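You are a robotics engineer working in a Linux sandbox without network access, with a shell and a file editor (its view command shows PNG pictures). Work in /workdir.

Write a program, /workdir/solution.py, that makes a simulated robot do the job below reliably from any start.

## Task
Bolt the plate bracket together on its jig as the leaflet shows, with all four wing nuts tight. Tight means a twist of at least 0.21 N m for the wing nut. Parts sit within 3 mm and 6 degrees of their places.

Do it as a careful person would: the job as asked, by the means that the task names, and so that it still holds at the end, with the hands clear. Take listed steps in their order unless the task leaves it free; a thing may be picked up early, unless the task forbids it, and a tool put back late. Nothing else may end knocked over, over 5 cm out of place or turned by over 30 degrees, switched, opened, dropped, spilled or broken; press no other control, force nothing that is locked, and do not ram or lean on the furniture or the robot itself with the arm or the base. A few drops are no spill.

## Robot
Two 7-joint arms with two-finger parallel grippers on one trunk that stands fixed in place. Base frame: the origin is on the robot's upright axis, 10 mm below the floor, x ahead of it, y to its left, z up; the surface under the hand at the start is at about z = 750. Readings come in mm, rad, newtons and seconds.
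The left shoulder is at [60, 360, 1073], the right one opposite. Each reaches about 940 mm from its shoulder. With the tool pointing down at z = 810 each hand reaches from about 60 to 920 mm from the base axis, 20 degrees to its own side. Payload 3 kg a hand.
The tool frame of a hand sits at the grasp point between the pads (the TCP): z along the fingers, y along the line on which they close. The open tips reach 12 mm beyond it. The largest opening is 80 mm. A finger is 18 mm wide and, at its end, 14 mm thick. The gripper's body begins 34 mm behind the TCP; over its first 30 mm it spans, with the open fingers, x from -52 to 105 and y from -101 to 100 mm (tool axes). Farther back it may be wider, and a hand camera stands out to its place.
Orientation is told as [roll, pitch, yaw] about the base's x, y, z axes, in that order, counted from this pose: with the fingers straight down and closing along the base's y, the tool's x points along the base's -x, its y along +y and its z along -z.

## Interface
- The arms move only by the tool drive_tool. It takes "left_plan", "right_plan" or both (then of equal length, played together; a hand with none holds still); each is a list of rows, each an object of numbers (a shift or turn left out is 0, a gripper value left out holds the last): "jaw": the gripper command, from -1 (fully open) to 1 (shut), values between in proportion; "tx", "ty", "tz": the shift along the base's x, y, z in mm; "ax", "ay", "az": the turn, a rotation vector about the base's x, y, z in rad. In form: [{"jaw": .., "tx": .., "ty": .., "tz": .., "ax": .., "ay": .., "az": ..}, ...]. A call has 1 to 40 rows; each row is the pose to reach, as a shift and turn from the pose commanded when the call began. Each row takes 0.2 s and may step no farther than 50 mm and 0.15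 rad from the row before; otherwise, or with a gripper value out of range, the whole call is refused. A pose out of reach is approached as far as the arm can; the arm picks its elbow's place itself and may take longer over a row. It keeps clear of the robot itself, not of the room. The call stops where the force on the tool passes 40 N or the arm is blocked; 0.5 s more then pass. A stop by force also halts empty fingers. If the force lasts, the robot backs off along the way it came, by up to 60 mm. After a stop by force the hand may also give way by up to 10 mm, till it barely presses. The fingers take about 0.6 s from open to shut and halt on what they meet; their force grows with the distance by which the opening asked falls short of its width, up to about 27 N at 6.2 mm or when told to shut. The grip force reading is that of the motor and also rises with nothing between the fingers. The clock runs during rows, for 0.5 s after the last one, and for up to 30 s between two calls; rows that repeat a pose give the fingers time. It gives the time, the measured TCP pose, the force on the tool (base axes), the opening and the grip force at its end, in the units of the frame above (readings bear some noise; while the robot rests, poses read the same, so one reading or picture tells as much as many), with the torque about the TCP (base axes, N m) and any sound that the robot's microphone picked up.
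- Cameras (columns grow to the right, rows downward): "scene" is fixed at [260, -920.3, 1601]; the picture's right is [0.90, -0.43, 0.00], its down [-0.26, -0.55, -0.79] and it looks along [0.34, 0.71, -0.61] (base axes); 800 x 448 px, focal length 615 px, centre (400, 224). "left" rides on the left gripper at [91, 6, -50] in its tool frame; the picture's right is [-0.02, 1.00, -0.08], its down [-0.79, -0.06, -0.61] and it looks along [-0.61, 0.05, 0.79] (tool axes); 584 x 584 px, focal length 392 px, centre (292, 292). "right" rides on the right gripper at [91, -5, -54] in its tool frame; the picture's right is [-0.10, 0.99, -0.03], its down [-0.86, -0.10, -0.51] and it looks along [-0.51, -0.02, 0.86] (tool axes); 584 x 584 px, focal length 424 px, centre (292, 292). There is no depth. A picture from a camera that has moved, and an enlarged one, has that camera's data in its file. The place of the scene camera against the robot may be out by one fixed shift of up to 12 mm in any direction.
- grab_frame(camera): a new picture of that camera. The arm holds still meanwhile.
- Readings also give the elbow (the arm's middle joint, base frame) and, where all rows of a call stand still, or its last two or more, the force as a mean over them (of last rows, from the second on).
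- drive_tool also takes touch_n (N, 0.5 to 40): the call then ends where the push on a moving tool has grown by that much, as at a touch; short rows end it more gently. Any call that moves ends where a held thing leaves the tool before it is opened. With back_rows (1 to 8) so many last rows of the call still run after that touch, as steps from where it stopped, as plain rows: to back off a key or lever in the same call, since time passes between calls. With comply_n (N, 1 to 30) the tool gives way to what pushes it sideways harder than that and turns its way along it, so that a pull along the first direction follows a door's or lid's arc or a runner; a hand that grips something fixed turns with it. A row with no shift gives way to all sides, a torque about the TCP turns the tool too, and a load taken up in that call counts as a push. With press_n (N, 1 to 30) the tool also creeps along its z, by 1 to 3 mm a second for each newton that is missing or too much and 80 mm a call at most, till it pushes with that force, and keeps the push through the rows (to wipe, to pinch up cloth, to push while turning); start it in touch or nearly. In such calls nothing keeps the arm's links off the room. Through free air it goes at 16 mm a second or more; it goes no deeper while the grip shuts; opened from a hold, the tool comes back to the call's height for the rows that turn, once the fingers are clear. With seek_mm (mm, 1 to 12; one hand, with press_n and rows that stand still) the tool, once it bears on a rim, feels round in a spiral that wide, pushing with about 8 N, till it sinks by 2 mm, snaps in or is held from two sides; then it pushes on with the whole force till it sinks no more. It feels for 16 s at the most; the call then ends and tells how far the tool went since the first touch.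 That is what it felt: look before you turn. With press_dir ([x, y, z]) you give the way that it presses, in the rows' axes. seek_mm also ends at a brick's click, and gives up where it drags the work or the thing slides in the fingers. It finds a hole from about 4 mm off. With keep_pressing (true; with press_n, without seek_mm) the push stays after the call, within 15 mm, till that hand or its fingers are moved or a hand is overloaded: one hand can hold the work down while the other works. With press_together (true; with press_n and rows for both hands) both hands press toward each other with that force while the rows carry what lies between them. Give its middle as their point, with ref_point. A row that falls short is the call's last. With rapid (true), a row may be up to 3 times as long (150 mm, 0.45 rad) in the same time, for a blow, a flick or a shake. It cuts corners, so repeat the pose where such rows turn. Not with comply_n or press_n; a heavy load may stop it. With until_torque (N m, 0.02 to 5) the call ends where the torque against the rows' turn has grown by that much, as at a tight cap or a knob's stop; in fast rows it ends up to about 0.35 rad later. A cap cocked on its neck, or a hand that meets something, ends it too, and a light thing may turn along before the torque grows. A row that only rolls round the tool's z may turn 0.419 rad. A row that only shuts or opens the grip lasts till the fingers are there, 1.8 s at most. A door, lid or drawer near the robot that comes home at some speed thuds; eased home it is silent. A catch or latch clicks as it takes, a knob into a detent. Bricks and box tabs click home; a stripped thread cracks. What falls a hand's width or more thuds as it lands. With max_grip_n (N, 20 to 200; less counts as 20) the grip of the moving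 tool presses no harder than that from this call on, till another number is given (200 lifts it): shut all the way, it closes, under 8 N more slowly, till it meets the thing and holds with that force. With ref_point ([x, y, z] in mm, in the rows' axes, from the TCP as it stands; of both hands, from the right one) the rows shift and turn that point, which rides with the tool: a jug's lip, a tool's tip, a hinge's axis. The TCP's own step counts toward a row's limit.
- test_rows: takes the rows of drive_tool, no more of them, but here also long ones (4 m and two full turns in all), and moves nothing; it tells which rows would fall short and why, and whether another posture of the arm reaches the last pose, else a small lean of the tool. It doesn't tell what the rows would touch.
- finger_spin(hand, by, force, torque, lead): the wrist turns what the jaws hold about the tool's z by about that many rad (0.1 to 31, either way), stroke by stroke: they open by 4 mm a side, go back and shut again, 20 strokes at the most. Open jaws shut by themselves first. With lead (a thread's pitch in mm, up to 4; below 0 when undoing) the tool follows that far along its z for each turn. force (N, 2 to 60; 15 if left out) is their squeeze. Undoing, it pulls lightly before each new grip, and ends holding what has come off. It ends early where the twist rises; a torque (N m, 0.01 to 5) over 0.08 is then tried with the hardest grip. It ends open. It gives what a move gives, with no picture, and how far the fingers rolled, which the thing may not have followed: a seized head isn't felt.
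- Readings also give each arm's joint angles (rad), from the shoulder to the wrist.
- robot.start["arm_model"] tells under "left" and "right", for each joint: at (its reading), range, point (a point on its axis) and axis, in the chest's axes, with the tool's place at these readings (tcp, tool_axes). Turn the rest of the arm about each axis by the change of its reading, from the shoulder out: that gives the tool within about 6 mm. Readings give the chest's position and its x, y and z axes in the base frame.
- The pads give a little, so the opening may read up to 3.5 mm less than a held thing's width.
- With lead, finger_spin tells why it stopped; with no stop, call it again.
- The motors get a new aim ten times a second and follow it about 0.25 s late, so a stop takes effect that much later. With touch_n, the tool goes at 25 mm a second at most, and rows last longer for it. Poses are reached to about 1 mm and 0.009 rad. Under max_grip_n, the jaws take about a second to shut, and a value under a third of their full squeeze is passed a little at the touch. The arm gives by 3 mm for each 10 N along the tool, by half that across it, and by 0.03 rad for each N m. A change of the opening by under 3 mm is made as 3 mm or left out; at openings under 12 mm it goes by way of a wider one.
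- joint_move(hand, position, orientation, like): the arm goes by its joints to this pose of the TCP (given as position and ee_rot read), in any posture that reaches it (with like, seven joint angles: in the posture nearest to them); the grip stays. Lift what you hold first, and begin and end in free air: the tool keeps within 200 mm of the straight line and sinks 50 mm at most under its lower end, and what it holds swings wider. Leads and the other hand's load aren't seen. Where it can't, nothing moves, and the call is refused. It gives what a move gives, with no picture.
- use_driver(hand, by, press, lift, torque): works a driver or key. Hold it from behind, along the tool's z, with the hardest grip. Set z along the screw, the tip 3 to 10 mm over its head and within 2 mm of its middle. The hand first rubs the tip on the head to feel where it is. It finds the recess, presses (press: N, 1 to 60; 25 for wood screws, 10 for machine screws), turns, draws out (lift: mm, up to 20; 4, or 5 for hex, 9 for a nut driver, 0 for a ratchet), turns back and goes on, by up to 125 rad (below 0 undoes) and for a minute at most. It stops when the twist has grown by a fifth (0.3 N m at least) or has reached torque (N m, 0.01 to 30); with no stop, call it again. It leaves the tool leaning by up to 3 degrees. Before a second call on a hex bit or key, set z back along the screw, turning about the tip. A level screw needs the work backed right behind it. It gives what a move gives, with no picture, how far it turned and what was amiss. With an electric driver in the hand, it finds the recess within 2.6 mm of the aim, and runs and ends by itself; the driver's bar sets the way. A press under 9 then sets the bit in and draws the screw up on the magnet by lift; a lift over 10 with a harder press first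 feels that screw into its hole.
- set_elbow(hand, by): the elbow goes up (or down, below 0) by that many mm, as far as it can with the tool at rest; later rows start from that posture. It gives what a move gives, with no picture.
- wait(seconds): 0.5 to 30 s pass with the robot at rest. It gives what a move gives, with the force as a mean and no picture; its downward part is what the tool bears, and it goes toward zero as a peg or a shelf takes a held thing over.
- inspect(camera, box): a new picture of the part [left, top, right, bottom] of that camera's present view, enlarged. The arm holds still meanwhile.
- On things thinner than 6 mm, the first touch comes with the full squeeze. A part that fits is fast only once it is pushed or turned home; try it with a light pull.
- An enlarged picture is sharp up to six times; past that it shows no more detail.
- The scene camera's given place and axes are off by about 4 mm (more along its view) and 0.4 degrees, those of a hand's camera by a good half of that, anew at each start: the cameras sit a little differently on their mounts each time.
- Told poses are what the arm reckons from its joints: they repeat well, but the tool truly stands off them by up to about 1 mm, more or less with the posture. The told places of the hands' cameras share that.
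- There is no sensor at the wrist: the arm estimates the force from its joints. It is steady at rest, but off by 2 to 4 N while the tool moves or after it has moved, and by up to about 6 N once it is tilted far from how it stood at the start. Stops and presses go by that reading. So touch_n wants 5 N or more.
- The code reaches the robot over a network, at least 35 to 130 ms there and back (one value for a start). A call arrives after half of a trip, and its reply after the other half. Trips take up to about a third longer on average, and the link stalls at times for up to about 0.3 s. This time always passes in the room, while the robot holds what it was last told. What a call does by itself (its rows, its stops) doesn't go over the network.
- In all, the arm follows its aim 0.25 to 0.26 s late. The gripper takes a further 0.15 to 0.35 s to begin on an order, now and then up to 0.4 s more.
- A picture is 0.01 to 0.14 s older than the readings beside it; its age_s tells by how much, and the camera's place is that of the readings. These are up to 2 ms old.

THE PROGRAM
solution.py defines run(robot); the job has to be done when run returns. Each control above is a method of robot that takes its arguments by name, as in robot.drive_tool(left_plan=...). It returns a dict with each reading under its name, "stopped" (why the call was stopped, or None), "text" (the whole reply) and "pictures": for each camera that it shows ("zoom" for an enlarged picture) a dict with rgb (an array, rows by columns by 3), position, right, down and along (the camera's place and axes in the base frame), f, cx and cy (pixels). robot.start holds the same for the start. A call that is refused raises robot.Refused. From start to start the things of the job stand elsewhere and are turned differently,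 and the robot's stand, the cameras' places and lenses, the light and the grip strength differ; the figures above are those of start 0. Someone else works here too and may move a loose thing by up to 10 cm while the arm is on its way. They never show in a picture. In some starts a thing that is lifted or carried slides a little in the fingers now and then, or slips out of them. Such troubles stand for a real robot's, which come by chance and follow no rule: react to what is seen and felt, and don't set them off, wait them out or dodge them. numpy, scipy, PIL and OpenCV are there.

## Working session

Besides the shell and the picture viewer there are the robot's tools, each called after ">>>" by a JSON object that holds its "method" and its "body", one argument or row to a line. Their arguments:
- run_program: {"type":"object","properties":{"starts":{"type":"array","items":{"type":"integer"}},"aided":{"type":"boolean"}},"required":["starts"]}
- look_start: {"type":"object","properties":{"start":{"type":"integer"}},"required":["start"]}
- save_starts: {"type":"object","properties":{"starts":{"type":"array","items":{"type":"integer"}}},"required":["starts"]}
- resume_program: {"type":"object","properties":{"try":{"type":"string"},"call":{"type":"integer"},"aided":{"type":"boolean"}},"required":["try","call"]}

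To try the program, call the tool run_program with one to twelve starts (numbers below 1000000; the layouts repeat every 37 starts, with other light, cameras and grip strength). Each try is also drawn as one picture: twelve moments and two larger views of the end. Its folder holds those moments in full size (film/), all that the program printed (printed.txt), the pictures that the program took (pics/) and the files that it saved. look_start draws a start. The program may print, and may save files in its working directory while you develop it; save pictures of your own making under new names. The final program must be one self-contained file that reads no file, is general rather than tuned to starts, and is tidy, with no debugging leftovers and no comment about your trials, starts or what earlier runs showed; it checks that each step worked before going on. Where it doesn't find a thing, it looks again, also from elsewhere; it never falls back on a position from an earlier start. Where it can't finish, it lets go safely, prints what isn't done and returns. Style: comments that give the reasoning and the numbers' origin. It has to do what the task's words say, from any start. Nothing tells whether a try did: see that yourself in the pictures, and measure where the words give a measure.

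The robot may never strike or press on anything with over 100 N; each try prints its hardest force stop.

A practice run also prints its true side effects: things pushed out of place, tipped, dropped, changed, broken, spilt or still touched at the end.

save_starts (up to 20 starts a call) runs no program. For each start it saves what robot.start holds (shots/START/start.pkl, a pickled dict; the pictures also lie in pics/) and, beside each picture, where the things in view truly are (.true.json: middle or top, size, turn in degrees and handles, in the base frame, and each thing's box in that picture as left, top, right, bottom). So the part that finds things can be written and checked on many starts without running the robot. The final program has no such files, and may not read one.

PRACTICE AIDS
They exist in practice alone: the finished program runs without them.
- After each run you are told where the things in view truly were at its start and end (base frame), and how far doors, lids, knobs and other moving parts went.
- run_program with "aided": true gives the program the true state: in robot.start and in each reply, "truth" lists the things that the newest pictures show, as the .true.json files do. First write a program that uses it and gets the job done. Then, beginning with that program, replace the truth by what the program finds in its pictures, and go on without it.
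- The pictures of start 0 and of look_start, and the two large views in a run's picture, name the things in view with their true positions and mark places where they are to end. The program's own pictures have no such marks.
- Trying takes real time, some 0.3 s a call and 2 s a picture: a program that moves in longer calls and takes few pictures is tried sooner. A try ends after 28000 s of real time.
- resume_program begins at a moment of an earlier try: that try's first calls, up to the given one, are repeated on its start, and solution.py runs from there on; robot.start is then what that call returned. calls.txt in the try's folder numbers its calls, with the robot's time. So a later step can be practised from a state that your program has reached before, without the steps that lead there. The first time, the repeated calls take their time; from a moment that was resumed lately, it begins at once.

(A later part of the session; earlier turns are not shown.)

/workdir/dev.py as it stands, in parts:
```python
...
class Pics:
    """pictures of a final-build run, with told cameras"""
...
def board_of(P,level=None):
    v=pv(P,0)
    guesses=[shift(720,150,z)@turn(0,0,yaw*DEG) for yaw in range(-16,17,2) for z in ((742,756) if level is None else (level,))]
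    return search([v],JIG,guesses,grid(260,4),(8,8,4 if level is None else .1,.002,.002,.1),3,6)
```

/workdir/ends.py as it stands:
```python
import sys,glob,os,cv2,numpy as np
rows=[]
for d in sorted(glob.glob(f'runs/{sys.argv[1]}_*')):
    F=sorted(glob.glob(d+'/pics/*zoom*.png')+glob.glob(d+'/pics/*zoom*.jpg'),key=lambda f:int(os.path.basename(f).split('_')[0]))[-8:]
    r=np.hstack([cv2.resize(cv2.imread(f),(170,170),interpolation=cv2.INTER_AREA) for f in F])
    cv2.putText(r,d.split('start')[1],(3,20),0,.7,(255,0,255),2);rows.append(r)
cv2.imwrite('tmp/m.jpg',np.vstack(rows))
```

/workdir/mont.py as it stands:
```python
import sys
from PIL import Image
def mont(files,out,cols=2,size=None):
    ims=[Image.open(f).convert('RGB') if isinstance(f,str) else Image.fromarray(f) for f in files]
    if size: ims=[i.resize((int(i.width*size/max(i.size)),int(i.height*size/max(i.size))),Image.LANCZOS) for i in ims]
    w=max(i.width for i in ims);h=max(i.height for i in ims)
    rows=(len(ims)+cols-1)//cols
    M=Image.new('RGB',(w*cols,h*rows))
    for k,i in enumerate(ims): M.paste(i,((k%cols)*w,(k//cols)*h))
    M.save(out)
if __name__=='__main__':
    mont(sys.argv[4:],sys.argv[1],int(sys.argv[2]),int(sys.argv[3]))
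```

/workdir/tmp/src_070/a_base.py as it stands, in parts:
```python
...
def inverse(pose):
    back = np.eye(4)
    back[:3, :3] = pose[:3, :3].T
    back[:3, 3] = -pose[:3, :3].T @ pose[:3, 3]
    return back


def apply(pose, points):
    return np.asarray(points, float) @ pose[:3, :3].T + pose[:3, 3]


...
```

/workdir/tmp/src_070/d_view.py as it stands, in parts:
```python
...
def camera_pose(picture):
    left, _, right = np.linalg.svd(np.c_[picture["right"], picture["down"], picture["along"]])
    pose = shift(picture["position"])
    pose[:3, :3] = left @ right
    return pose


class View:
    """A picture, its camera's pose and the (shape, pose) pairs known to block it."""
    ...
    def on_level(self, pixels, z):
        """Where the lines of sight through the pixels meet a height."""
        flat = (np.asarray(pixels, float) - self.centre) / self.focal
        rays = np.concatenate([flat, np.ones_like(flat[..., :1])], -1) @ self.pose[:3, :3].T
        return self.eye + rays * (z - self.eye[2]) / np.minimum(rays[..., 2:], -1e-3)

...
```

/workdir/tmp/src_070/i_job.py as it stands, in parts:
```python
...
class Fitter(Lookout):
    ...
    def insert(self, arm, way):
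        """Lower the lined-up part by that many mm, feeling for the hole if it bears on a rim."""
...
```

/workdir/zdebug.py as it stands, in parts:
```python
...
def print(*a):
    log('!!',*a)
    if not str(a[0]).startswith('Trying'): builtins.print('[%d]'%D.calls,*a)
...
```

>>> {"method": "run_program", "body": {
  "starts": [518,557,595,637,676,716,757,799,843,881,924,932]
}}

```text
start 518: the program ran to its end; ended at 2437 s after 1190 calls; force stops 0; side effects: none; picture: runs/070_start518/film.png
truly, at the start (base frame, mm): slim bracket plate middle [661.0, 46.0, 770.0], turned 86.0 degrees; grey felt liner middle [779.0, 234.0, 771.0], turned 168.0 degrees; slim bracket plate middle [787.0, 347.0, 770.0], turned 180.0 degrees; long bolt middle [781.0, -261.0, 774.0], turned 5.0 degrees; white spacer middle [776.0, -341.0, 763.0], turned 27.0 degrees; wide washer middle [694.0, -132.0, 766.0], turned -75.0 degrees; long bolt middle [838.0, -283.0, 774.0], turned -4.0 degrees; white spacer middle [585.0, -257.0, 763.0], turned -120.0 degrees; wide washer middle [688.0, -190.0, 766.0], turned 97.0 degrees; long bolt middle [589.0, -180.0, 774.0], turned 27.0 degrees; white spacer middle [864.0, -147.0, 763.0], turned 98.0 degrees; wide washer middle [682.0, -247.0, 766.0], turned 73.0 degrees; long bolt middle [739.0, -105.0, 774.0], turned -83.0 degrees; white spacer middle [843.0, -335.0, 763.0], turned -103.0 degrees; wide washer middle [676.0, -304.0, 766.0], turned -98.0 degrees; wing nut middle [599.0, -332.0, 761.0], turned 22.0 degrees
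truly, at the end (base frame, mm): slim bracket plate middle [796.0, 28.0, 802.0], turned 85.0 degrees; grey felt liner middle [796.0, 28.0, 782.0], turned 85.0 degrees; slim bracket plate middle [796.0, 28.0, 778.0], turned 84.0 degrees; wide washer middle [787.0, -61.0, 805.0], turned -77.0 degrees; long bolt middle [805.0, 118.0, 792.0], turned -107.0 degrees; wide washer middle [793.0, -1.0, 805.0], turned 83.0 degrees; white spacer middle [804.0, 119.0, 793.0], turned 109.0 degrees; long bolt middle [787.0, -61.0, 792.0], turned -168.0 degrees; wide washer middle [805.0, 118.0, 805.0], turned 19.0 degrees; wing nut middle [793.0, -1.0, 814.0], turned -175.0 degrees; wing nut middle [787.0, -61.0, 814.0], turned 178.0 degrees; wing nut middle [805.0, 118.0, 814.0], turned -148.0 degrees; wing nut middle [799.0, 59.0, 814.0], turned -167.0 degrees; label middle [669.0, -677.0, 821.0], turned -96.0 degrees; label feeder middle [710.0, -681.0, 783.0], turned -96.0 degrees; mailer left inner wall middle [631.0, -830.0, 748.0], turned to -0.0 degrees (shut 90.0, open 0.0)
truly, parts that move: mailer left inner wall turns from 90 (shut) to 0 (open) degrees: -0 at the start, -0 to -0 on the way, -0 at the end
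Trying again: the bolt has slid in the fingers.
Trying again: the bolt has slid in the fingers.
Trying again: the spacer didn't go down onto its seat.
Trying again: the washer has slid in the fingers.
Trying again: the washer didn't go down onto its seat.
Trying again: the washer didn't go down onto its seat.
Trying again: the wing nut isn't seen on its bolt.
Trying again: no wing nut is where one was seen.
The bracket is bolted together, with all four wing nuts tight.

start 557: the program ran to its end; ended at 1959 s after 1042 calls; force stops 0; side effects: none; picture: runs/070_start557/film.png
truly, at the start (base frame, mm): slim bracket plate middle [630.0, 230.0, 756.0], turned 95.0 degrees; grey felt liner middle [710.0, 442.0, 757.0], turned 166.0 degrees; slim bracket plate middle [696.0, 554.0, 756.0], turned 4.0 degrees; long bolt middle [590.0, 175.0, 760.0], turned -56.0 degrees; white spacer middle [534.0, 143.0, 740.0], turned -84.0 degrees; wide washer middle [701.0, 68.0, 752.0], turned -88.0 degrees; long bolt middle [853.0, 356.0, 760.0], turned -22.0 degrees; white spacer middle [829.0, -152.0, 740.0], turned -168.0 degrees; wide washer middle [707.0, 10.0, 752.0], turned -70.0 degrees; long bolt middle [596.0, -99.0, 760.0], turned 161.0 degrees; white spacer middle [640.0, -80.0, 749.0], turned 35.0 degrees; wide washer middle [714.0, -47.0, 752.0], turned 112.0 degrees; long bolt middle [850.0, 160.0, 760.0], turned -136.0 degrees; white spacer middle [641.0, -157.0, 749.0], turned 166.0 degrees; wide washer middle [720.0, -105.0, 752.0], turned 110.0 degrees; wing nut middle [770.0, 20.0, 747.0], turned -120.0 degrees
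truly, at the end (base frame, mm): slim bracket plate middle [767.0, 246.0, 764.0], turned 96.0 degrees; grey felt liner middle [767.0, 246.0, 768.0], turned 96.0 degrees; slim bracket plate middle [767.0, 246.0, 788.0], turned -84.0 degrees; long bolt middle [777.0, 157.0, 778.0], turned -96.0 degrees; white spacer middle [770.0, 217.0, 779.0], turned -144.0 degrees; wide washer middle [777.0, 157.0, 791.0], turned -84.0 degrees; long bolt middle [764.0, 277.0, 778.0], turned -35.0 degrees; white spacer middle [757.0, 336.0, 779.0], turned 6.0 degrees; long bolt middle [757.0, 336.0, 778.0], turned -156.0 degrees; wide washer middle [757.0, 336.0, 791.0], turned 142.0 degrees; wing nut middle [764.0, 277.0, 800.0], turned -156.0 degrees; wing nut middle [757.0, 336.0, 800.0], turned -130.0 degrees; wing nut middle [777.0, 157.0, 800.0], turned -163.0 degrees; wing nut middle [770.0, 217.0, 800.0], turned -106.0 degrees; mailer left front ear middle [692.0, -687.0, 733.0], turned to -0.0 degrees (shut 90.0, open 0.0); label middle [791.0, -470.0, 807.0], turned -84.0 degrees
truly, parts that move: mailer left front ear turns from 90 (shut) to 0 (open) degrees: -0 at the start, -0 to -0 on the way, -0 at the end
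Trying again: the bolt didn't go down onto its seat.
Trying again: the left arm was stopped on its way: stopped in row 8 (left hand): the held thing left the tool; the commanded pose is now the measured one.
Trying again: the fingers didn't take the wing nut as planned.
The bracket is bolted together, with all four wing nuts tight.

start 595: the program ran to its end; ended at 1750 s after 905 calls; force stops 1, the hardest at 40 N; side effects: none; picture: runs/070_start595/film.png
truly, at the start (base frame, mm): slim bracket plate middle [576.0, 227.0, 772.0], turned 86.0 degrees; grey felt liner middle [680.0, 421.0, 773.0], turned 163.0 degrees; slim bracket plate middle [694.0, 535.0, 772.0], turned 180.0 degrees; long bolt middle [682.0, 21.0, 776.0], turned -166.0 degrees; white spacer middle [620.0, -153.0, 764.0], turned 156.0 degrees; wide washer middle [614.0, 54.0, 767.0], turned -105.0 degrees; long bolt middle [460.0, -48.0, 767.0], turned -123.0 degrees; white spacer middle [780.0, 119.0, 764.0], turned 177.0 degrees; wide washer middle [611.0, -4.0, 767.0], turned 90.0 degrees; long bolt middle [671.0, 60.0, 776.0], turned -172.0 degrees; white spacer middle [629.0, 243.0, 764.0], turned -98.0 degrees; wide washer middle [606.0, -61.0, 767.0], turned -96.0 degrees; long bolt middle [811.0, 157.0, 776.0], turned -69.0 degrees; white spacer middle [546.0, 4.0, 764.0], turned -55.0 degrees; wide washer middle [603.0, -119.0, 767.0], turned -101.0 degrees; wing nut middle [709.0, 2.0, 763.0], turned 109.0 degrees
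truly, at the end (base frame, mm): slim bracket plate middle [711.0, 218.0, 803.0], turned 87.0 degrees; grey felt liner middle [710.0, 219.0, 783.0], turned 86.0 degrees; slim bracket plate middle [710.0, 219.0, 780.0], turned 86.0 degrees; white spacer middle [712.0, 248.0, 794.0], turned -168.0 degrees; long bolt middle [705.0, 129.0, 794.0], turned 134.0 degrees; white spacer middle [704.0, 129.0, 794.0], turned -109.0 degrees; long bolt middle [717.0, 308.0, 794.0], turned -106.0 degrees; wide washer middle [716.0, 308.0, 806.0], turned -66.0 degrees; wing nut middle [713.0, 248.0, 815.0], turned -125.0 degrees; wing nut middle [717.0, 308.0, 815.0], turned -149.0 degrees; wing nut middle [705.0, 129.0, 815.0], turned -177.0 degrees; wing nut middle [709.0, 188.0, 815.0], turned -121.0 degrees; label middle [609.0, -492.0, 822.0], turned -94.0 degrees; mailer left front ear middle [473.0, -688.0, 749.0], turned to -0.0 degrees (shut 90.0, open 0.0); mailer left inner wall middle [565.0, -615.0, 749.0], turned to 0.0 degrees (shut 90.0, open 0.0); mailer left wall top middle [562.0, -649.0, 749.0], turned to 0.0 degrees (shut 90.0, open 0.0)
truly, parts that move: mailer left front ear turns from 90 (shut) to 0 (open) degrees: -0 at the start, -0 to -0 on the way, -0 at the end; mailer left inner wall turns from 90 (shut) to 0 (open) degrees: 0 at the start, 0 to 0 on the way, 0 at the end; mailer left wall top turns from 90 (shut) to 0 (open) degrees: 0 at the start, 0 to 0 on the way, 0 at the end
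Trying again: the bolt has slid in the fingers.
Trying again: the wing nut can't be moved as it lies.
Trying again: the wing nut can't be moved as it lies.
Trying again: no wing nut was found that can be taken.
The bracket is bolted together, with all four wing nuts tight.

start 637: the program ran to its end; ended at 1919 s after 925 calls; force stops 0; side effects: none; picture: runs/070_start637/film.png
truly, at the start (base frame, mm): slim bracket plate middle [520.0, 70.0, 760.0], turned -96.0 degrees; grey felt liner middle [640.0, 263.0, 761.0], turned 5.0 degrees; slim bracket plate middle [647.0, 366.0, 760.0], turned 12.0 degrees; long bolt middle [748.0, -147.0, 755.0], turned -170.0 degrees; white spacer middle [439.0, 62.0, 752.0], turned -133.0 degrees; wide washer middle [552.0, -105.0, 755.0], turned 98.0 degrees; long bolt middle [622.0, -250.0, 764.0], turned 86.0 degrees; white spacer middle [398.0, -275.0, 752.0], turned 162.0 degrees; wide washer middle [546.0, -162.0, 755.0], turned -112.0 degrees; long bolt middle [550.0, -310.0, 764.0], turned 52.0 degrees; white spacer middle [379.0, -188.0, 743.0], turned -105.0 degrees; wide washer middle [540.0, -221.0, 755.0], turned -107.0 degrees; long bolt middle [544.0, -333.0, 755.0], turned -116.0 degrees; white spacer middle [470.0, -83.0, 752.0], turned 77.0 degrees; wide washer middle [534.0, -277.0, 755.0], turned -87.0 degrees; wing nut middle [404.0, -116.0, 742.0], turned 33.0 degrees
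truly, at the end (base frame, mm): slim bracket plate middle [655.0, 54.0, 768.0], turned -96.0 degrees; grey felt liner middle [655.0, 55.0, 771.0], turned -96.0 degrees; slim bracket plate middle [655.0, 55.0, 791.0], turned -96.0 degrees; white spacer middle [646.0, -35.0, 782.0], turned -158.0 degrees; white spacer middle [664.0, 144.0, 782.0], turned 106.0 degrees; long bolt middle [664.0, 145.0, 782.0], turned -47.0 degrees; wide washer middle [664.0, 144.0, 794.0], turned -117.0 degrees; wing nut middle [664.0, 145.0, 803.0], turned -142.0 degrees; wing nut middle [658.0, 85.0, 803.0], turned -128.0 degrees; wing nut middle [645.0, -34.0, 803.0], turned -163.0 degrees; wing nut middle [652.0, 25.0, 803.0], turned -137.0 degrees; label middle [524.0, -650.0, 810.0], turned -96.0 degrees; label feeder middle [565.0, -654.0, 773.0], turned -96.0 degrees; mailer left inner wall middle [544.0, -803.0, 737.0], turned to 0.0 degrees (shut 90.0, open 0.0); mailer left front ear middle [434.0, -845.0, 737.0], turned to -0.0 degrees (shut 90.0, open 0.0); mailer left wall top middle [531.0, -835.0, 737.0], turned to 0.0 degrees (shut 90.0, open 0.0)
truly, parts that move: mailer left inner wall turns from 90 (shut) to 0 (open) degrees: 0 at the start, 0 to 0 on the way, 0 at the end; mailer left front ear turns from 90 (shut) to 0 (open) degrees: -0 at the start, -0 to -0 on the way, -0 at the end; mailer left wall top turns from 90 (shut) to 0 (open) degrees: 0 at the start, 0 to 0 on the way, 0 at the end
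Trying again: the washer didn't go down onto its seat.
The bracket is bolted together, with all four wing nuts tight.

start 676: the program ran to its end; ended at 1784 s after 914 calls; force stops 0; side effects: none; picture: runs/070_start676/film.png
truly, at the start (base frame, mm): slim bracket plate middle [609.0, 149.0, 768.0], turned 87.0 degrees; grey felt liner middle [710.0, 348.0, 769.0], turned 155.0 degrees; slim bracket plate middle [722.0, 453.0, 768.0], turned 167.0 degrees; long bolt middle [541.0, 79.0, 772.0], turned -51.0 degrees; white spacer middle [823.0, -150.0, 761.0], turned 63.0 degrees; wide washer middle [650.0, -23.0, 764.0], turned 69.0 degrees; long bolt middle [770.0, -62.0, 772.0], turned -179.0 degrees; white spacer middle [818.0, -203.0, 761.0], turned -117.0 degrees; wide washer middle [648.0, -81.0, 764.0], turned 104.0 degrees; long bolt middle [667.0, 33.0, 772.0], turned -121.0 degrees; white spacer middle [829.0, 154.0, 761.0], turned 4.0 degrees; wide washer middle [645.0, -139.0, 764.0], turned 99.0 degrees; long bolt middle [693.0, -60.0, 772.0], turned -32.0 degrees; white spacer middle [601.0, -237.0, 761.0], turned 82.0 degrees; wide washer middle [642.0, -197.0, 764.0], turned 90.0 degrees; wing nut middle [521.0, -119.0, 759.0], turned -12.0 degrees
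truly, at the end (base frame, mm): slim bracket plate middle [744.0, 143.0, 776.0], turned 87.0 degrees; grey felt liner middle [744.0, 143.0, 780.0], turned 87.0 degrees; slim bracket plate middle [744.0, 143.0, 800.0], turned 87.0 degrees; long bolt middle [748.0, 233.0, 790.0], turned 135.0 degrees; white spacer middle [740.0, 53.0, 791.0], turned 3.0 degrees; wide washer middle [748.0, 233.0, 803.0], turned 121.0 degrees; wing nut middle [742.0, 113.0, 812.0], turned -137.0 degrees; wing nut middle [748.0, 233.0, 812.0], turned -157.0 degrees; wing nut middle [739.0, 53.0, 812.0], turned -145.0 degrees; wing nut middle [745.0, 173.0, 812.0], turned -123.0 degrees; label middle [655.0, -569.0, 819.0], turned -93.0 degrees; mailer left front ear middle [523.0, -768.0, 745.0], turned to -0.0 degrees (shut 90.0, open 0.0); mailer left inner wall middle [613.0, -693.0, 745.0], turned to 0.0 degrees (shut 90.0, open 0.0); label feeder middle [695.0, -571.0, 781.0], turned -93.0 degrees; mailer left wall top middle [612.0, -727.0, 745.0], turned to 0.0 degrees (shut 90.0, open 0.0); mailer left outer wall middle [610.0, -762.0, 745.0], turned to -0.0 degrees (shut 90.0, open 0.0)
truly, parts that move: mailer left front ear turns from 90 (shut) to 0 (open) degrees: -0 at the start, -0 to -0 on the way, -0 at the end; mailer left inner wall turns from 90 (shut) to 0 (open) degrees: 0 at the start, 0 to 0 on the way, 0 at the end; mailer left wall top turns from 90 (shut) to 0 (open) degrees: 0 at the start, 0 to 0 on the way, 0 at the end; mailer left outer wall turns from 90 (shut) to 0 (open) degrees: -0 at the start, -0 to -0 on the way, -0 at the end
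The bracket is bolted together, with all four wing nuts tight.

start 716: the program ran to its end; ended at 2043 s after 1032 calls; force stops 0; side effects: none; picture: runs/070_start716/film.png
truly, at the start (base frame, mm): slim bracket plate middle [501.0, 158.0, 761.0], turned 89.0 degrees; grey felt liner middle [593.0, 356.0, 762.0], turned 172.0 degrees; slim bracket plate middle [604.0, 464.0, 761.0], turned -162.0 degrees; long bolt middle [760.0, -148.0, 741.0], turned -140.0 degrees; white spacer middle [415.0, -191.0, 754.0], turned 4.0 degrees; wide washer middle [549.0, -12.0, 757.0], turned 86.0 degrees; long bolt middle [717.0, 23.0, 765.0], turned 108.0 degrees; white spacer middle [485.0, -34.0, 754.0], turned 124.0 degrees; wide washer middle [548.0, -70.0, 757.0], turned -90.0 degrees; long bolt middle [670.0, 10.0, 765.0], turned 51.0 degrees; white spacer middle [736.0, -219.0, 754.0], turned -25.0 degrees; wide washer middle [547.0, -128.0, 757.0], turned -101.0 degrees; long bolt middle [579.0, 1.0, 765.0], turned 79.0 degrees; white spacer middle [399.0, -111.0, 745.0], turned -145.0 degrees; wide washer middle [547.0, -186.0, 757.0], turned 91.0 degrees; wing nut middle [736.0, 101.0, 752.0], turned 135.0 degrees
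truly, at the end (base frame, mm): slim bracket plate middle [636.0, 157.0, 769.0], turned 90.0 degrees; grey felt liner middle [636.0, 157.0, 773.0], turned 90.0 degrees; slim bracket plate middle [636.0, 157.0, 793.0], turned 90.0 degrees; long bolt middle [637.0, 247.0, 783.0], turned -162.0 degrees; wide washer middle [635.0, 67.0, 795.0], turned 90.0 degrees; long bolt middle [635.0, 127.0, 783.0], turned 78.0 degrees; white spacer middle [635.0, 67.0, 784.0], turned 121.0 degrees; wide washer middle [636.0, 187.0, 795.0], turned -62.0 degrees; long bolt middle [635.0, 67.0, 783.0], turned 18.0 degrees; long bolt middle [636.0, 187.0, 783.0], turned 18.0 degrees; white spacer middle [636.0, 247.0, 784.0], turned -106.0 degrees; wide washer middle [637.0, 247.0, 795.0], turned 143.0 degrees; wing nut middle [637.0, 247.0, 804.0], turned -119.0 degrees; wing nut middle [636.0, 187.0, 804.0], turned -123.0 degrees; wing nut middle [635.0, 67.0, 804.0], turned -168.0 degrees; wing nut middle [635.0, 127.0, 804.0], turned -160.0 degrees
Trying again: the left arm was stopped on its way: stopped in row 3 (left hand): the held thing left the tool; the commanded pose is now the measured one.
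The bracket is bolted together, with all four wing nuts tight.

start 757: the program ran to its end; ended at 1821 s after 951 calls; force stops 0; side effects: none; picture: runs/070_start757/film.png
truly, at the start (base frame, mm): slim bracket plate middle [601.0, 261.0, 769.0], turned 96.0 degrees; grey felt liner middle [674.0, 464.0, 770.0], turned 11.0 degrees; slim bracket plate middle [664.0, 575.0, 769.0], turned -163.0 degrees; long bolt middle [557.0, 72.0, 773.0], turned -170.0 degrees; white spacer middle [641.0, -110.0, 761.0], turned -3.0 degrees; wide washer middle [668.0, 97.0, 764.0], turned -73.0 degrees; long bolt middle [842.0, 159.0, 773.0], turned 79.0 degrees; white spacer middle [523.0, 189.0, 761.0], turned 173.0 degrees; wide washer middle [674.0, 40.0, 764.0], turned -90.0 degrees; long bolt middle [848.0, 291.0, 764.0], turned 16.0 degrees; white spacer middle [684.0, -119.0, 761.0], turned -150.0 degrees; wide washer middle [681.0, -18.0, 764.0], turned -90.0 degrees; long bolt middle [778.0, -21.0, 773.0], turned 130.0 degrees; white spacer middle [540.0, 130.0, 761.0], turned -107.0 degrees; wide washer middle [687.0, -75.0, 764.0], turned 98.0 degrees; wing nut middle [572.0, -31.0, 760.0], turned 25.0 degrees
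truly, at the end (base frame, mm): slim bracket plate middle [735.0, 277.0, 777.0], turned 97.0 degrees; grey felt liner middle [735.0, 277.0, 781.0], turned -84.0 degrees; slim bracket plate middle [735.0, 277.0, 801.0], turned 97.0 degrees; long bolt middle [745.0, 186.0, 791.0], turned 143.0 degrees; wide washer middle [745.0, 187.0, 803.0], turned -84.0 degrees; long bolt middle [732.0, 306.0, 791.0], turned 86.0 degrees; white spacer middle [745.0, 187.0, 791.0], turned -175.0 degrees; wide washer middle [739.0, 247.0, 803.0], turned -91.0 degrees; long bolt middle [738.0, 246.0, 791.0], turned 26.0 degrees; long bolt middle [726.0, 366.0, 791.0], turned 84.0 degrees; white spacer middle [739.0, 247.0, 791.0], turned -159.0 degrees; wide washer middle [725.0, 366.0, 803.0], turned 133.0 degrees; wing nut middle [745.0, 186.0, 812.0], turned -145.0 degrees; wing nut middle [738.0, 246.0, 812.0], turned -115.0 degrees; wing nut middle [725.0, 366.0, 812.0], turned -154.0 degrees; wing nut middle [732.0, 306.0, 812.0], turned -146.0 degrees
Trying again: the spacer isn't as it was seen.
Trying again: the fingers met something on their way to the wing nut.
The bracket is bolted together, with all four wing nuts tight.

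start 799: the program ran to its end; ended at 2628 s after 1278 calls; force stops 0; side effects: none; picture: runs/070_start799/film.png
truly, at the start (base frame, mm): slim bracket plate middle [655.0, 77.0, 757.0], turned 83.0 degrees; grey felt liner middle [771.0, 271.0, 758.0], turned 155.0 degrees; slim bracket plate middle [785.0, 378.0, 757.0], turned 172.0 degrees; long bolt middle [877.0, 137.0, 761.0], turned -28.0 degrees; white spacer middle [617.0, -128.0, 749.0], turned -20.0 degrees; wide washer middle [684.0, -97.0, 752.0], turned 84.0 degrees; long bolt middle [534.0, -111.0, 752.0], turned -128.0 degrees; white spacer middle [851.0, -91.0, 749.0], turned 180.0 degrees; wide washer middle [678.0, -155.0, 752.0], turned -93.0 degrees; long bolt middle [583.0, -14.0, 761.0], turned 179.0 degrees; white spacer middle [842.0, -157.0, 749.0], turned 127.0 degrees; wide washer middle [671.0, -213.0, 752.0], turned 67.0 degrees; long bolt middle [673.0, -55.0, 761.0], turned -162.0 degrees; white spacer middle [550.0, -294.0, 749.0], turned 116.0 degrees; wide washer middle [664.0, -270.0, 752.0], turned 75.0 degrees; wing nut middle [725.0, -167.0, 748.0], turned -130.0 degrees
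truly, at the end (base frame, mm): slim bracket plate middle [790.0, 63.0, 765.0], turned 83.0 degrees; grey felt liner middle [789.0, 61.0, 769.0], turned 84.0 degrees; slim bracket plate middle [789.0, 63.0, 789.0], turned 83.0 degrees; long bolt middle [799.0, 151.0, 779.0], turned -97.0 degrees; white spacer middle [800.0, 151.0, 779.0], turned -170.0 degrees; long bolt middle [785.0, 32.0, 779.0], turned -157.0 degrees; wing nut middle [721.0, 180.0, 748.0], turned 178.0 degrees; label middle [652.0, -642.0, 808.0], turned -97.0 degrees; label feeder middle [692.0, -647.0, 770.0], turned -97.0 degrees; mailer left inner wall middle [602.0, -763.0, 734.0], turned to 0.0 degrees (shut 90.0, open 0.0); mailer left front ear middle [507.0, -832.0, 734.0], turned to -0.0 degrees (shut 90.0, open 0.0); mailer left wall top middle [598.0, -797.0, 734.0], turned to 0.0 degrees (shut 90.0, open 0.0); mailer left outer wall middle [594.0, -832.0, 734.0], turned to -0.0 degrees (shut 90.0, open 0.0)
truly, parts that move: mailer left inner wall turns from 90 (shut) to 0 (open) degrees: 0 at the start, 0 to 0 on the way, 0 at the end; mailer left front ear turns from 90 (shut) to 0 (open) degrees: -0 at the start, -0 to -0 on the way, -0 at the end; mailer left wall top turns from 90 (shut) to 0 (open) degrees: 0 at the start, 0 to 0 on the way, 0 at the end; mailer left outer wall turns from 90 (shut) to 0 (open) degrees: -0 at the start, -0 to -0 on the way, -0 at the end
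Trying again: the left arm was stopped on its way: stopped in row 15 (left hand): the held thing left the tool; the commanded pose is now the measured one.
Trying again: no bolt is where one was seen.
Trying again: the right arm was stopped on its way: stopped in row 5 (right hand): the held thing left the tool; the commanded pose is now the measured one.
Trying again: the right arm was stopped on its way: stopped in row 9 (right hand): the held thing left the tool; the commanded pose is now the measured one.
Trying again: the left arm was stopped on its way: stopped in row 12 (left hand): the held thing left the tool; the commanded pose is now the measured one.
Trying again: the fingers didn't take the washer as planned.
Trying again: no washer was found that can be taken.
Trying again: no washer was found that can be taken.
Trying again: no washer was found that can be taken.
Trying again: no washer was found that can be taken.
Trying again: no washer was found that can be taken.
Not finished: no washer was found that can be taken. Parts still to fit: {'washer': 1, 'wing nut': 4}. Wing nuts tight: 0 of 4.

start 843: the program ran to its end; ended at 2364 s after 1171 calls; force stops 1, the hardest at 40 N; side effects: none; picture: runs/070_start843/film.png
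truly, at the start (base frame, mm): slim bracket plate middle [486.0, 253.0, 771.0], turned -86.0 degrees; grey felt liner middle [567.0, 462.0, 772.0], turned 174.0 degrees; slim bracket plate middle [553.0, 567.0, 771.0], turned 169.0 degrees; long bolt middle [644.0, 51.0, 775.0], turned 132.0 degrees; white spacer middle [400.0, 74.0, 758.0], turned -55.0 degrees; wide washer middle [551.0, 88.0, 767.0], turned 104.0 degrees; long bolt middle [759.0, 217.0, 751.0], turned 141.0 degrees; white spacer middle [432.0, -95.0, 764.0], turned 77.0 degrees; wide washer middle [555.0, 29.0, 767.0], turned -72.0 degrees; long bolt middle [458.0, 116.0, 775.0], turned 26.0 degrees; white spacer middle [727.0, 124.0, 764.0], turned 143.0 degrees; wide washer middle [560.0, -27.0, 767.0], turned 78.0 degrees; long bolt middle [512.0, 44.0, 775.0], turned 174.0 degrees; white spacer middle [498.0, -127.0, 764.0], turned 86.0 degrees; wide washer middle [564.0, -85.0, 767.0], turned -84.0 degrees; wing nut middle [696.0, 255.0, 762.0], turned -73.0 degrees
truly, at the end (base frame, mm): slim bracket plate middle [622.0, 264.0, 779.0], turned -85.0 degrees; grey felt liner middle [622.0, 264.0, 783.0], turned 95.0 degrees; slim bracket plate middle [622.0, 264.0, 803.0], turned 95.0 degrees; long bolt middle [614.0, 354.0, 793.0], turned -39.0 degrees; wide washer middle [614.0, 354.0, 805.0], turned -41.0 degrees; white spacer middle [629.0, 175.0, 794.0], turned -41.0 degrees; wing nut middle [614.0, 354.0, 814.0], turned -134.0 degrees; wing nut middle [619.0, 294.0, 814.0], turned 35.0 degrees; wing nut middle [624.0, 235.0, 814.0], turned 73.0 degrees; wing nut middle [628.0, 175.0, 814.0], turned 33.0 degrees; mailer left front ear middle [520.0, -667.0, 748.0], turned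 to -0.0 degrees (shut 90.0, open 0.0); label middle [625.0, -452.0, 822.0], turned -85.0 degrees; mailer left inner wall middle [600.0, -581.0, 748.0], turned to 0.0 degrees (shut 90.0, open 0.0); mailer left wall top middle [602.0, -615.0, 748.0], turned to 0.0 degrees (shut 90.0, open 0.0); mailer left outer wall middle [605.0, -650.0, 748.0], turned to -0.0 degrees (shut 90.0, open 0.0); label feeder middle [665.0, -449.0, 784.0], turned -85.0 degrees
truly, parts that move: mailer left front ear turns from 90 (shut) to 0 (open) degrees: -0 at the start, -0 to -0 on the way, -0 at the end; mailer left inner wall turns from 90 (shut) to 0 (open) degrees: 0 at the start, 0 to 0 on the way, 0 at the end; mailer left wall top turns from 90 (shut) to 0 (open) degrees: 0 at the start, 0 to 0 on the way, 0 at the end; mailer left outer wall turns from 90 (shut) to 0 (open) degrees: -0 at the start, -0 to -0 on the way, -0 at the end
Trying again: the bolt has slid in the fingers.
Trying again: the left arm was stopped on its way up: stopped in row 6 (left hand): the held thing left the tool; the commanded pose is now the measured one.
Trying again: the fingers didn't take the spacer as planned.
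Trying again: the left arm was stopped on its way: stopped in row 10 (left hand): the held thing left the tool; the commanded pose is now the measured one.
Trying again: the right arm was stopped on its way: stopped in row 9 (right hand): the held thing left the tool; the commanded pose is now the measured one.
Trying again: the fingers met something on their way to the wing nut.
The bracket is bolted together, with all four wing nuts tight.

start 881: the program ran to its end; ended at 1909 s after 933 calls; force stops 0; side effects: none; picture: runs/070_start881/film.png
truly, at the start (base frame, mm): slim bracket plate middle [505.0, 119.0, 770.0], turned 91.0 degrees; grey felt liner middle [590.0, 322.0, 771.0], turned 171.0 degrees; slim bracket plate middle [594.0, 439.0, 770.0], turned 12.0 degrees; long bolt middle [562.0, -263.0, 774.0], turned 59.0 degrees; white spacer middle [649.0, -175.0, 763.0], turned 44.0 degrees; wide washer middle [558.0, -45.0, 766.0], turned 107.0 degrees; long bolt middle [520.0, -273.0, 765.0], turned 50.0 degrees; white spacer middle [438.0, 25.0, 763.0], turned -156.0 degrees; wide washer middle [559.0, -103.0, 766.0], turned -66.0 degrees; long bolt middle [463.0, -93.0, 774.0], turned -163.0 degrees; white spacer middle [435.0, -99.0, 763.0], turned -108.0 degrees; wide washer middle [560.0, -161.0, 766.0], turned 87.0 degrees; long bolt middle [390.0, -164.0, 750.0], turned -88.0 degrees; white spacer middle [646.0, -78.0, 763.0], turned 99.0 degrees; wide washer middle [562.0, -219.0, 766.0], turned -78.0 degrees; wing nut middle [734.0, 56.0, 761.0], turned -8.0 degrees
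truly, at the end (base frame, mm): slim bracket plate middle [639.0, 126.0, 778.0], turned 92.0 degrees; grey felt liner middle [639.0, 126.0, 782.0], turned 92.0 degrees; slim bracket plate middle [639.0, 127.0, 802.0], turned -88.0 degrees; wide washer middle [641.0, 37.0, 805.0], turned 94.0 degrees; white spacer middle [640.0, 96.0, 793.0], turned -134.0 degrees; wide washer middle [640.0, 96.0, 805.0], turned -44.0 degrees; long bolt middle [641.0, 37.0, 792.0], turned -161.0 degrees; long bolt middle [637.0, 217.0, 792.0], turned 81.0 degrees; white spacer middle [642.0, 36.0, 793.0], turned 107.0 degrees; wide washer middle [636.0, 217.0, 805.0], turned -44.0 degrees; wing nut middle [637.0, 217.0, 814.0], turned -174.0 degrees; wing nut middle [641.0, 37.0, 814.0], turned 171.0 degrees; wing nut middle [638.0, 157.0, 814.0], turned 166.0 degrees; label middle [602.0, -589.0, 821.0], turned -89.0 degrees; label feeder middle [642.0, -588.0, 783.0], turned -89.0 degrees; mailer left inner wall middle [570.0, -716.0, 747.0], turned to 0.0 degrees (shut 90.0, open 0.0)
truly, parts that move: mailer left inner wall turns from 90 (shut) to 0 (open) degrees: 0 at the start, 0 to 0 on the way, 0 at the end
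Trying again: the wing nut isn't where it was let go.
The bracket is bolted together, with all four wing nuts tight.

start 924: the program ran to its end; ended at 2101 s after 1032 calls; force stops 0; side effects: none; picture: runs/070_start924/film.png
truly, at the start (base frame, mm): slim bracket plate middle [574.0, 150.0, 762.0], turned 83.0 degrees; grey felt liner middle [693.0, 342.0, 763.0], turned 156.0 degrees; slim bracket plate middle [707.0, 449.0, 762.0], turned -31.0 degrees; long bolt middle [454.0, -31.0, 757.0], turned 154.0 degrees; white spacer middle [438.0, -94.0, 745.0], turned -17.0 degrees; wide washer middle [604.0, -24.0, 757.0], turned -87.0 degrees; long bolt middle [505.0, -219.0, 766.0], turned 143.0 degrees; white spacer middle [605.0, -238.0, 754.0], turned 153.0 degrees; wide washer middle [597.0, -82.0, 757.0], turned 59.0 degrees; long bolt middle [667.0, -248.0, 766.0], turned -16.0 degrees; white spacer middle [536.0, 20.0, 754.0], turned 116.0 degrees; wide washer middle [590.0, -140.0, 757.0], turned 86.0 degrees; long bolt middle [413.0, -208.0, 741.0], turned 54.0 degrees; white spacer middle [768.0, 76.0, 754.0], turned -179.0 degrees; wide washer middle [585.0, -197.0, 757.0], turned 81.0 degrees; wing nut middle [663.0, -206.0, 753.0], turned -86.0 degrees
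truly, at the end (base frame, mm): slim bracket plate middle [708.0, 135.0, 770.0], turned 84.0 degrees; grey felt liner middle [708.0, 135.0, 774.0], turned 84.0 degrees; slim bracket plate middle [708.0, 136.0, 794.0], turned -96.0 degrees; long bolt middle [718.0, 225.0, 784.0], turned -47.0 degrees; white spacer middle [705.0, 106.0, 784.0], turned -172.0 degrees; wide washer middle [718.0, 225.0, 796.0], turned 112.0 degrees; wing nut middle [718.0, 225.0, 805.0], turned -155.0 degrees; wing nut middle [704.0, 105.0, 805.0], turned -124.0 degrees; label middle [571.0, -569.0, 812.0], turned -97.0 degrees; label feeder middle [611.0, -574.0, 775.0], turned -97.0 degrees; mailer left inner wall middle [521.0, -690.0, 739.0], turned to 0.0 degrees (shut 90.0, open 0.0); mailer left wall top middle [517.0, -724.0, 739.0], turned to 0.0 degrees (shut 90.0, open 0.0); mailer left front ear middle [426.0, -759.0, 739.0], turned to -0.0 degrees (shut 90.0, open 0.0); mailer left outer wall middle [513.0, -759.0, 739.0], turned to -0.0 degrees (shut 90.0, open 0.0); mailer left back ear middle [598.0, -779.0, 739.0], turned to 0.0 degrees (shut 90.0, open 0.0); mailer front wall middle [411.0, -878.0, 739.0], turned to 0.0 degrees (shut 90.0, open 0.0)
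truly, parts that move: mailer left inner wall turns from 90 (shut) to 0 (open) degrees: 0 at the start, 0 to 0 on the way, 0 at the end; mailer left wall top turns from 90 (shut) to 0 (open) degrees: 0 at the start, 0 to 0 on the way, 0 at the end; mailer left front ear turns from 90 (shut) to 0 (open) degrees: -0 at the start, -0 to -0 on the way, -0 at the end; mailer left outer wall turns from 90 (shut) to 0 (open) degrees: -0 at the start, -0 to -0 on the way, -0 at the end; mailer left back ear turns from 90 (shut) to 0 (open) degrees: 0 at the start, 0 to 0 on the way, 0 at the end; mailer front wall turns from 90 (shut) to 0 (open) degrees: 0 at the start, 0 to 0 on the way, 0 at the end
Trying again: the bolt has slid in the fingers.
Trying again: the left arm was stopped on its way up: stopped in row 6 (left hand): the held thing left the tool; the commanded pose is now the measured one.
Trying again: the right arm was stopped on its way up: stopped in row 4 (right hand): the held thing left the tool; the commanded pose is now the measured one.
Trying again: the left arm was stopped on its way: stopped in row 13 (left hand): the held thing left the tool; the commanded pose is now the measured one.
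The bracket is bolted together, with all four wing nuts tight.

start 932: the program ran to its end; ended at 1796 s after 928 calls; force stops 0; side effects: none; picture: runs/070_start932/film.png
truly, at the start (base frame, mm): slim bracket plate middle [662.0, 197.0, 768.0], turned 93.0 degrees; grey felt liner middle [755.0, 397.0, 769.0], turned 157.0 degrees; slim bracket plate middle [762.0, 509.0, 768.0], turned -20.0 degrees; long bolt middle [809.0, -124.0, 772.0], turned 91.0 degrees; white spacer middle [636.0, 22.0, 760.0], turned -73.0 degrees; wide washer middle [717.0, 28.0, 763.0], turned -77.0 degrees; long bolt middle [670.0, -22.0, 772.0], turned -54.0 degrees; white spacer middle [889.0, -108.0, 760.0], turned 101.0 degrees; wide washer middle [717.0, -30.0, 763.0], turned 98.0 degrees; long bolt middle [806.0, -14.0, 772.0], turned 127.0 degrees; white spacer middle [685.0, -171.0, 760.0], turned 26.0 degrees; wide washer middle [718.0, -88.0, 763.0], turned 103.0 degrees; long bolt middle [732.0, -199.0, 763.0], turned -148.0 degrees; white spacer middle [874.0, -166.0, 760.0], turned 121.0 degrees; wide washer middle [718.0, -146.0, 763.0], turned 104.0 degrees; wing nut middle [623.0, -97.0, 759.0], turned -164.0 degrees
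truly, at the end (base frame, mm): slim bracket plate middle [800.0, 199.0, 776.0], turned 91.0 degrees; grey felt liner middle [800.0, 199.0, 779.0], turned 91.0 degrees; slim bracket plate middle [800.0, 199.0, 799.0], turned -89.0 degrees; long bolt middle [799.0, 289.0, 790.0], turned 16.0 degrees; wide washer middle [801.0, 109.0, 802.0], turned -157.0 degrees; long bolt middle [800.0, 169.0, 790.0], turned 80.0 degrees; wide washer middle [800.0, 229.0, 802.0], turned 135.0 degrees; wide washer middle [799.0, 289.0, 802.0], turned 145.0 degrees; wing nut middle [800.0, 169.0, 811.0], turned -159.0 degrees; wing nut middle [800.0, 229.0, 811.0], turned -152.0 degrees; wing nut middle [801.0, 109.0, 811.0], turned -165.0 degrees; wing nut middle [799.0, 289.0, 811.0], turned -139.0 degrees; mailer left inner wall middle [539.0, -737.0, 745.0], turned to 0.0 degrees (shut 90.0, open 0.0); mailer left wall top middle [561.0, -763.0, 745.0], turned to 0.0 degrees (shut 90.0, open 0.0); mailer left outer wall middle [584.0, -789.0, 745.0], turned to -0.0 degrees (shut 90.0, open 0.0); label middle [752.0, -516.0, 818.0], turned -90.0 degrees
truly, parts that move: mailer left inner wall turns from 90 (shut) to 0 (open) degrees: 0 at the start, 0 to 0 on the way, 0 at the end; mailer left wall top turns from 90 (shut) to 0 (open) degrees: 0 at the start, 0 to 0 on the way, 0 at the end; mailer left outer wall turns from 90 (shut) to 0 (open) degrees: -0 at the start, -0 to -0 on the way, -0 at the end
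Trying again: the fingers didn't take the spacer as planned.
Trying again: the washer has slid in the fingers.
The bracket is bolted together, with all four wing nuts tight.
```

```bash
cd /workdir; cat >> dev.py <<'E'
def listing(P,B,a,b):
    for i,J in enumerate(P.J):
        c=P.calls[i]
        if a<=c<=b:
            v=View(np.zeros((768,768,3),np.uint8),J['f'],(J['cx'],J['cy']),camera_pose(J))
            at=apply(inverse(B),v.on_level(np.array([384,384]),B[2,3]))
            print(i,c,round(J['f']),apply(inverse(B),v.eye).round().astype(int),at[:2].round().astype(int))
def sheet_of(P,idx,cols=6,size=260,out='tmp/m.jpg'):
    ims=[]
    for i in idx:
        im=cv2.imread(P.files[i].replace('.json','.png')); cv2.putText(im,str(P.calls[i]),(5,50),0,1.8,(255,0,255),3); ims.append(cv2.resize(im,(size,size),interpolation=cv2.INTER_AREA))
    while len(ims)%cols: ims.append(ims[0]*0)
    cv2.imwrite(out,np.vstack([np.hstack(ims[i:i+cols]) for i in range(0,len(ims),cols)]))
E
cat > tmp/a.py <<'E'
import sys; sys.path.insert(0,'/workdir')
from dev import *
P=Pics('070_start799');B,s=board_of(P,741);print(B[:3,3],s,len(P.J))
print([(i,P.calls[i]) for i,J in enumerate(P.J) if J['f']<620])
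E
python3 tmp/a.py
```

```text
[788.898  61.998 740.987] 0.7807812326559123 599
[(0, 3), (7, 17), (16, 35), (17, 37), (18, 39), (27, 58), (80, 181), (87, 198), (146, 315), (147, 322), (148, 328), (149, 330), (151, 334), (152, 341), (153, 346), (186, 469), (187, 476), (188, 481), (202, 535), (208, 553), (214, 572), (220, 588), (317, 795), (375, 894), (429, 988), (488, 1088), (544, 1184)]
```

View /workdir/runs/070_start799/film.png

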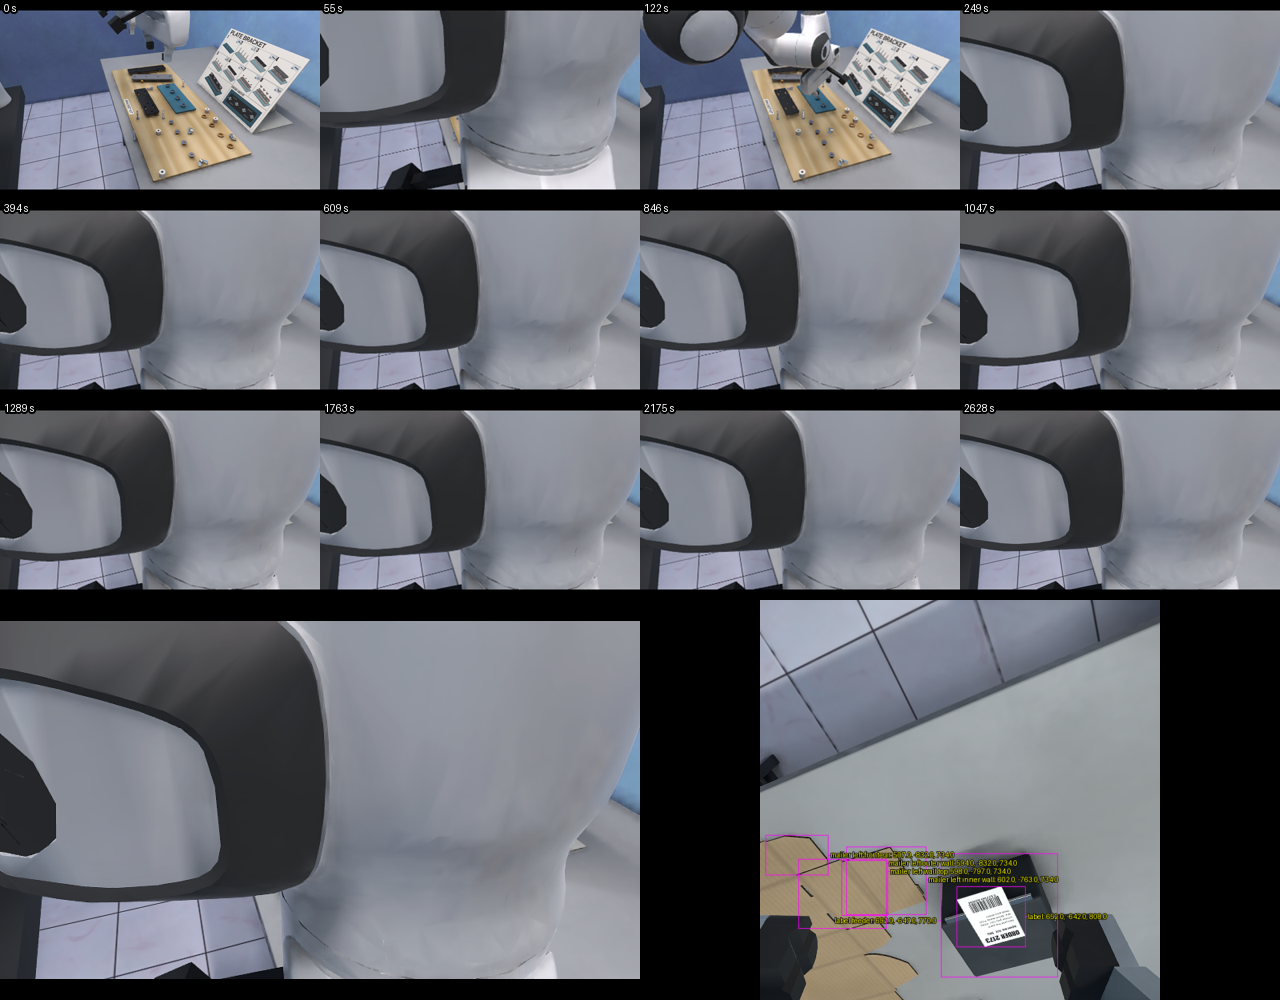

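```bash
cd /workdir && cmp solution.py tmp/final_070.py && echo same && python3 ends.py 070 && ls -la tmp/m.jpg && ls | head -50
```

```text
same
-rw-r--r-- 1 agent agent 707463 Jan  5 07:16 tmp/m.jpg
build.sh
dev.py
e1.py
e2.py
e3.py
e4.py
e5.py
e6.py
e7.py
e8.py
ed.py
ends.py
extra.py
lg
lib0.py
m1.py
mont.py
ortho.py
p1.py
pics
runs
sb
shots
slips.py
solution.py
src
st.py
start0
t1.py
t10.py
t11.py
t12.py
t13.py
t14.py
t15.py
t16.py
t17.py
t2.py
t3.py
t4.py
t5.py
t6.py
t7.py
t8.py
t9.py
tmp
tr
tw.py
x0.py
```

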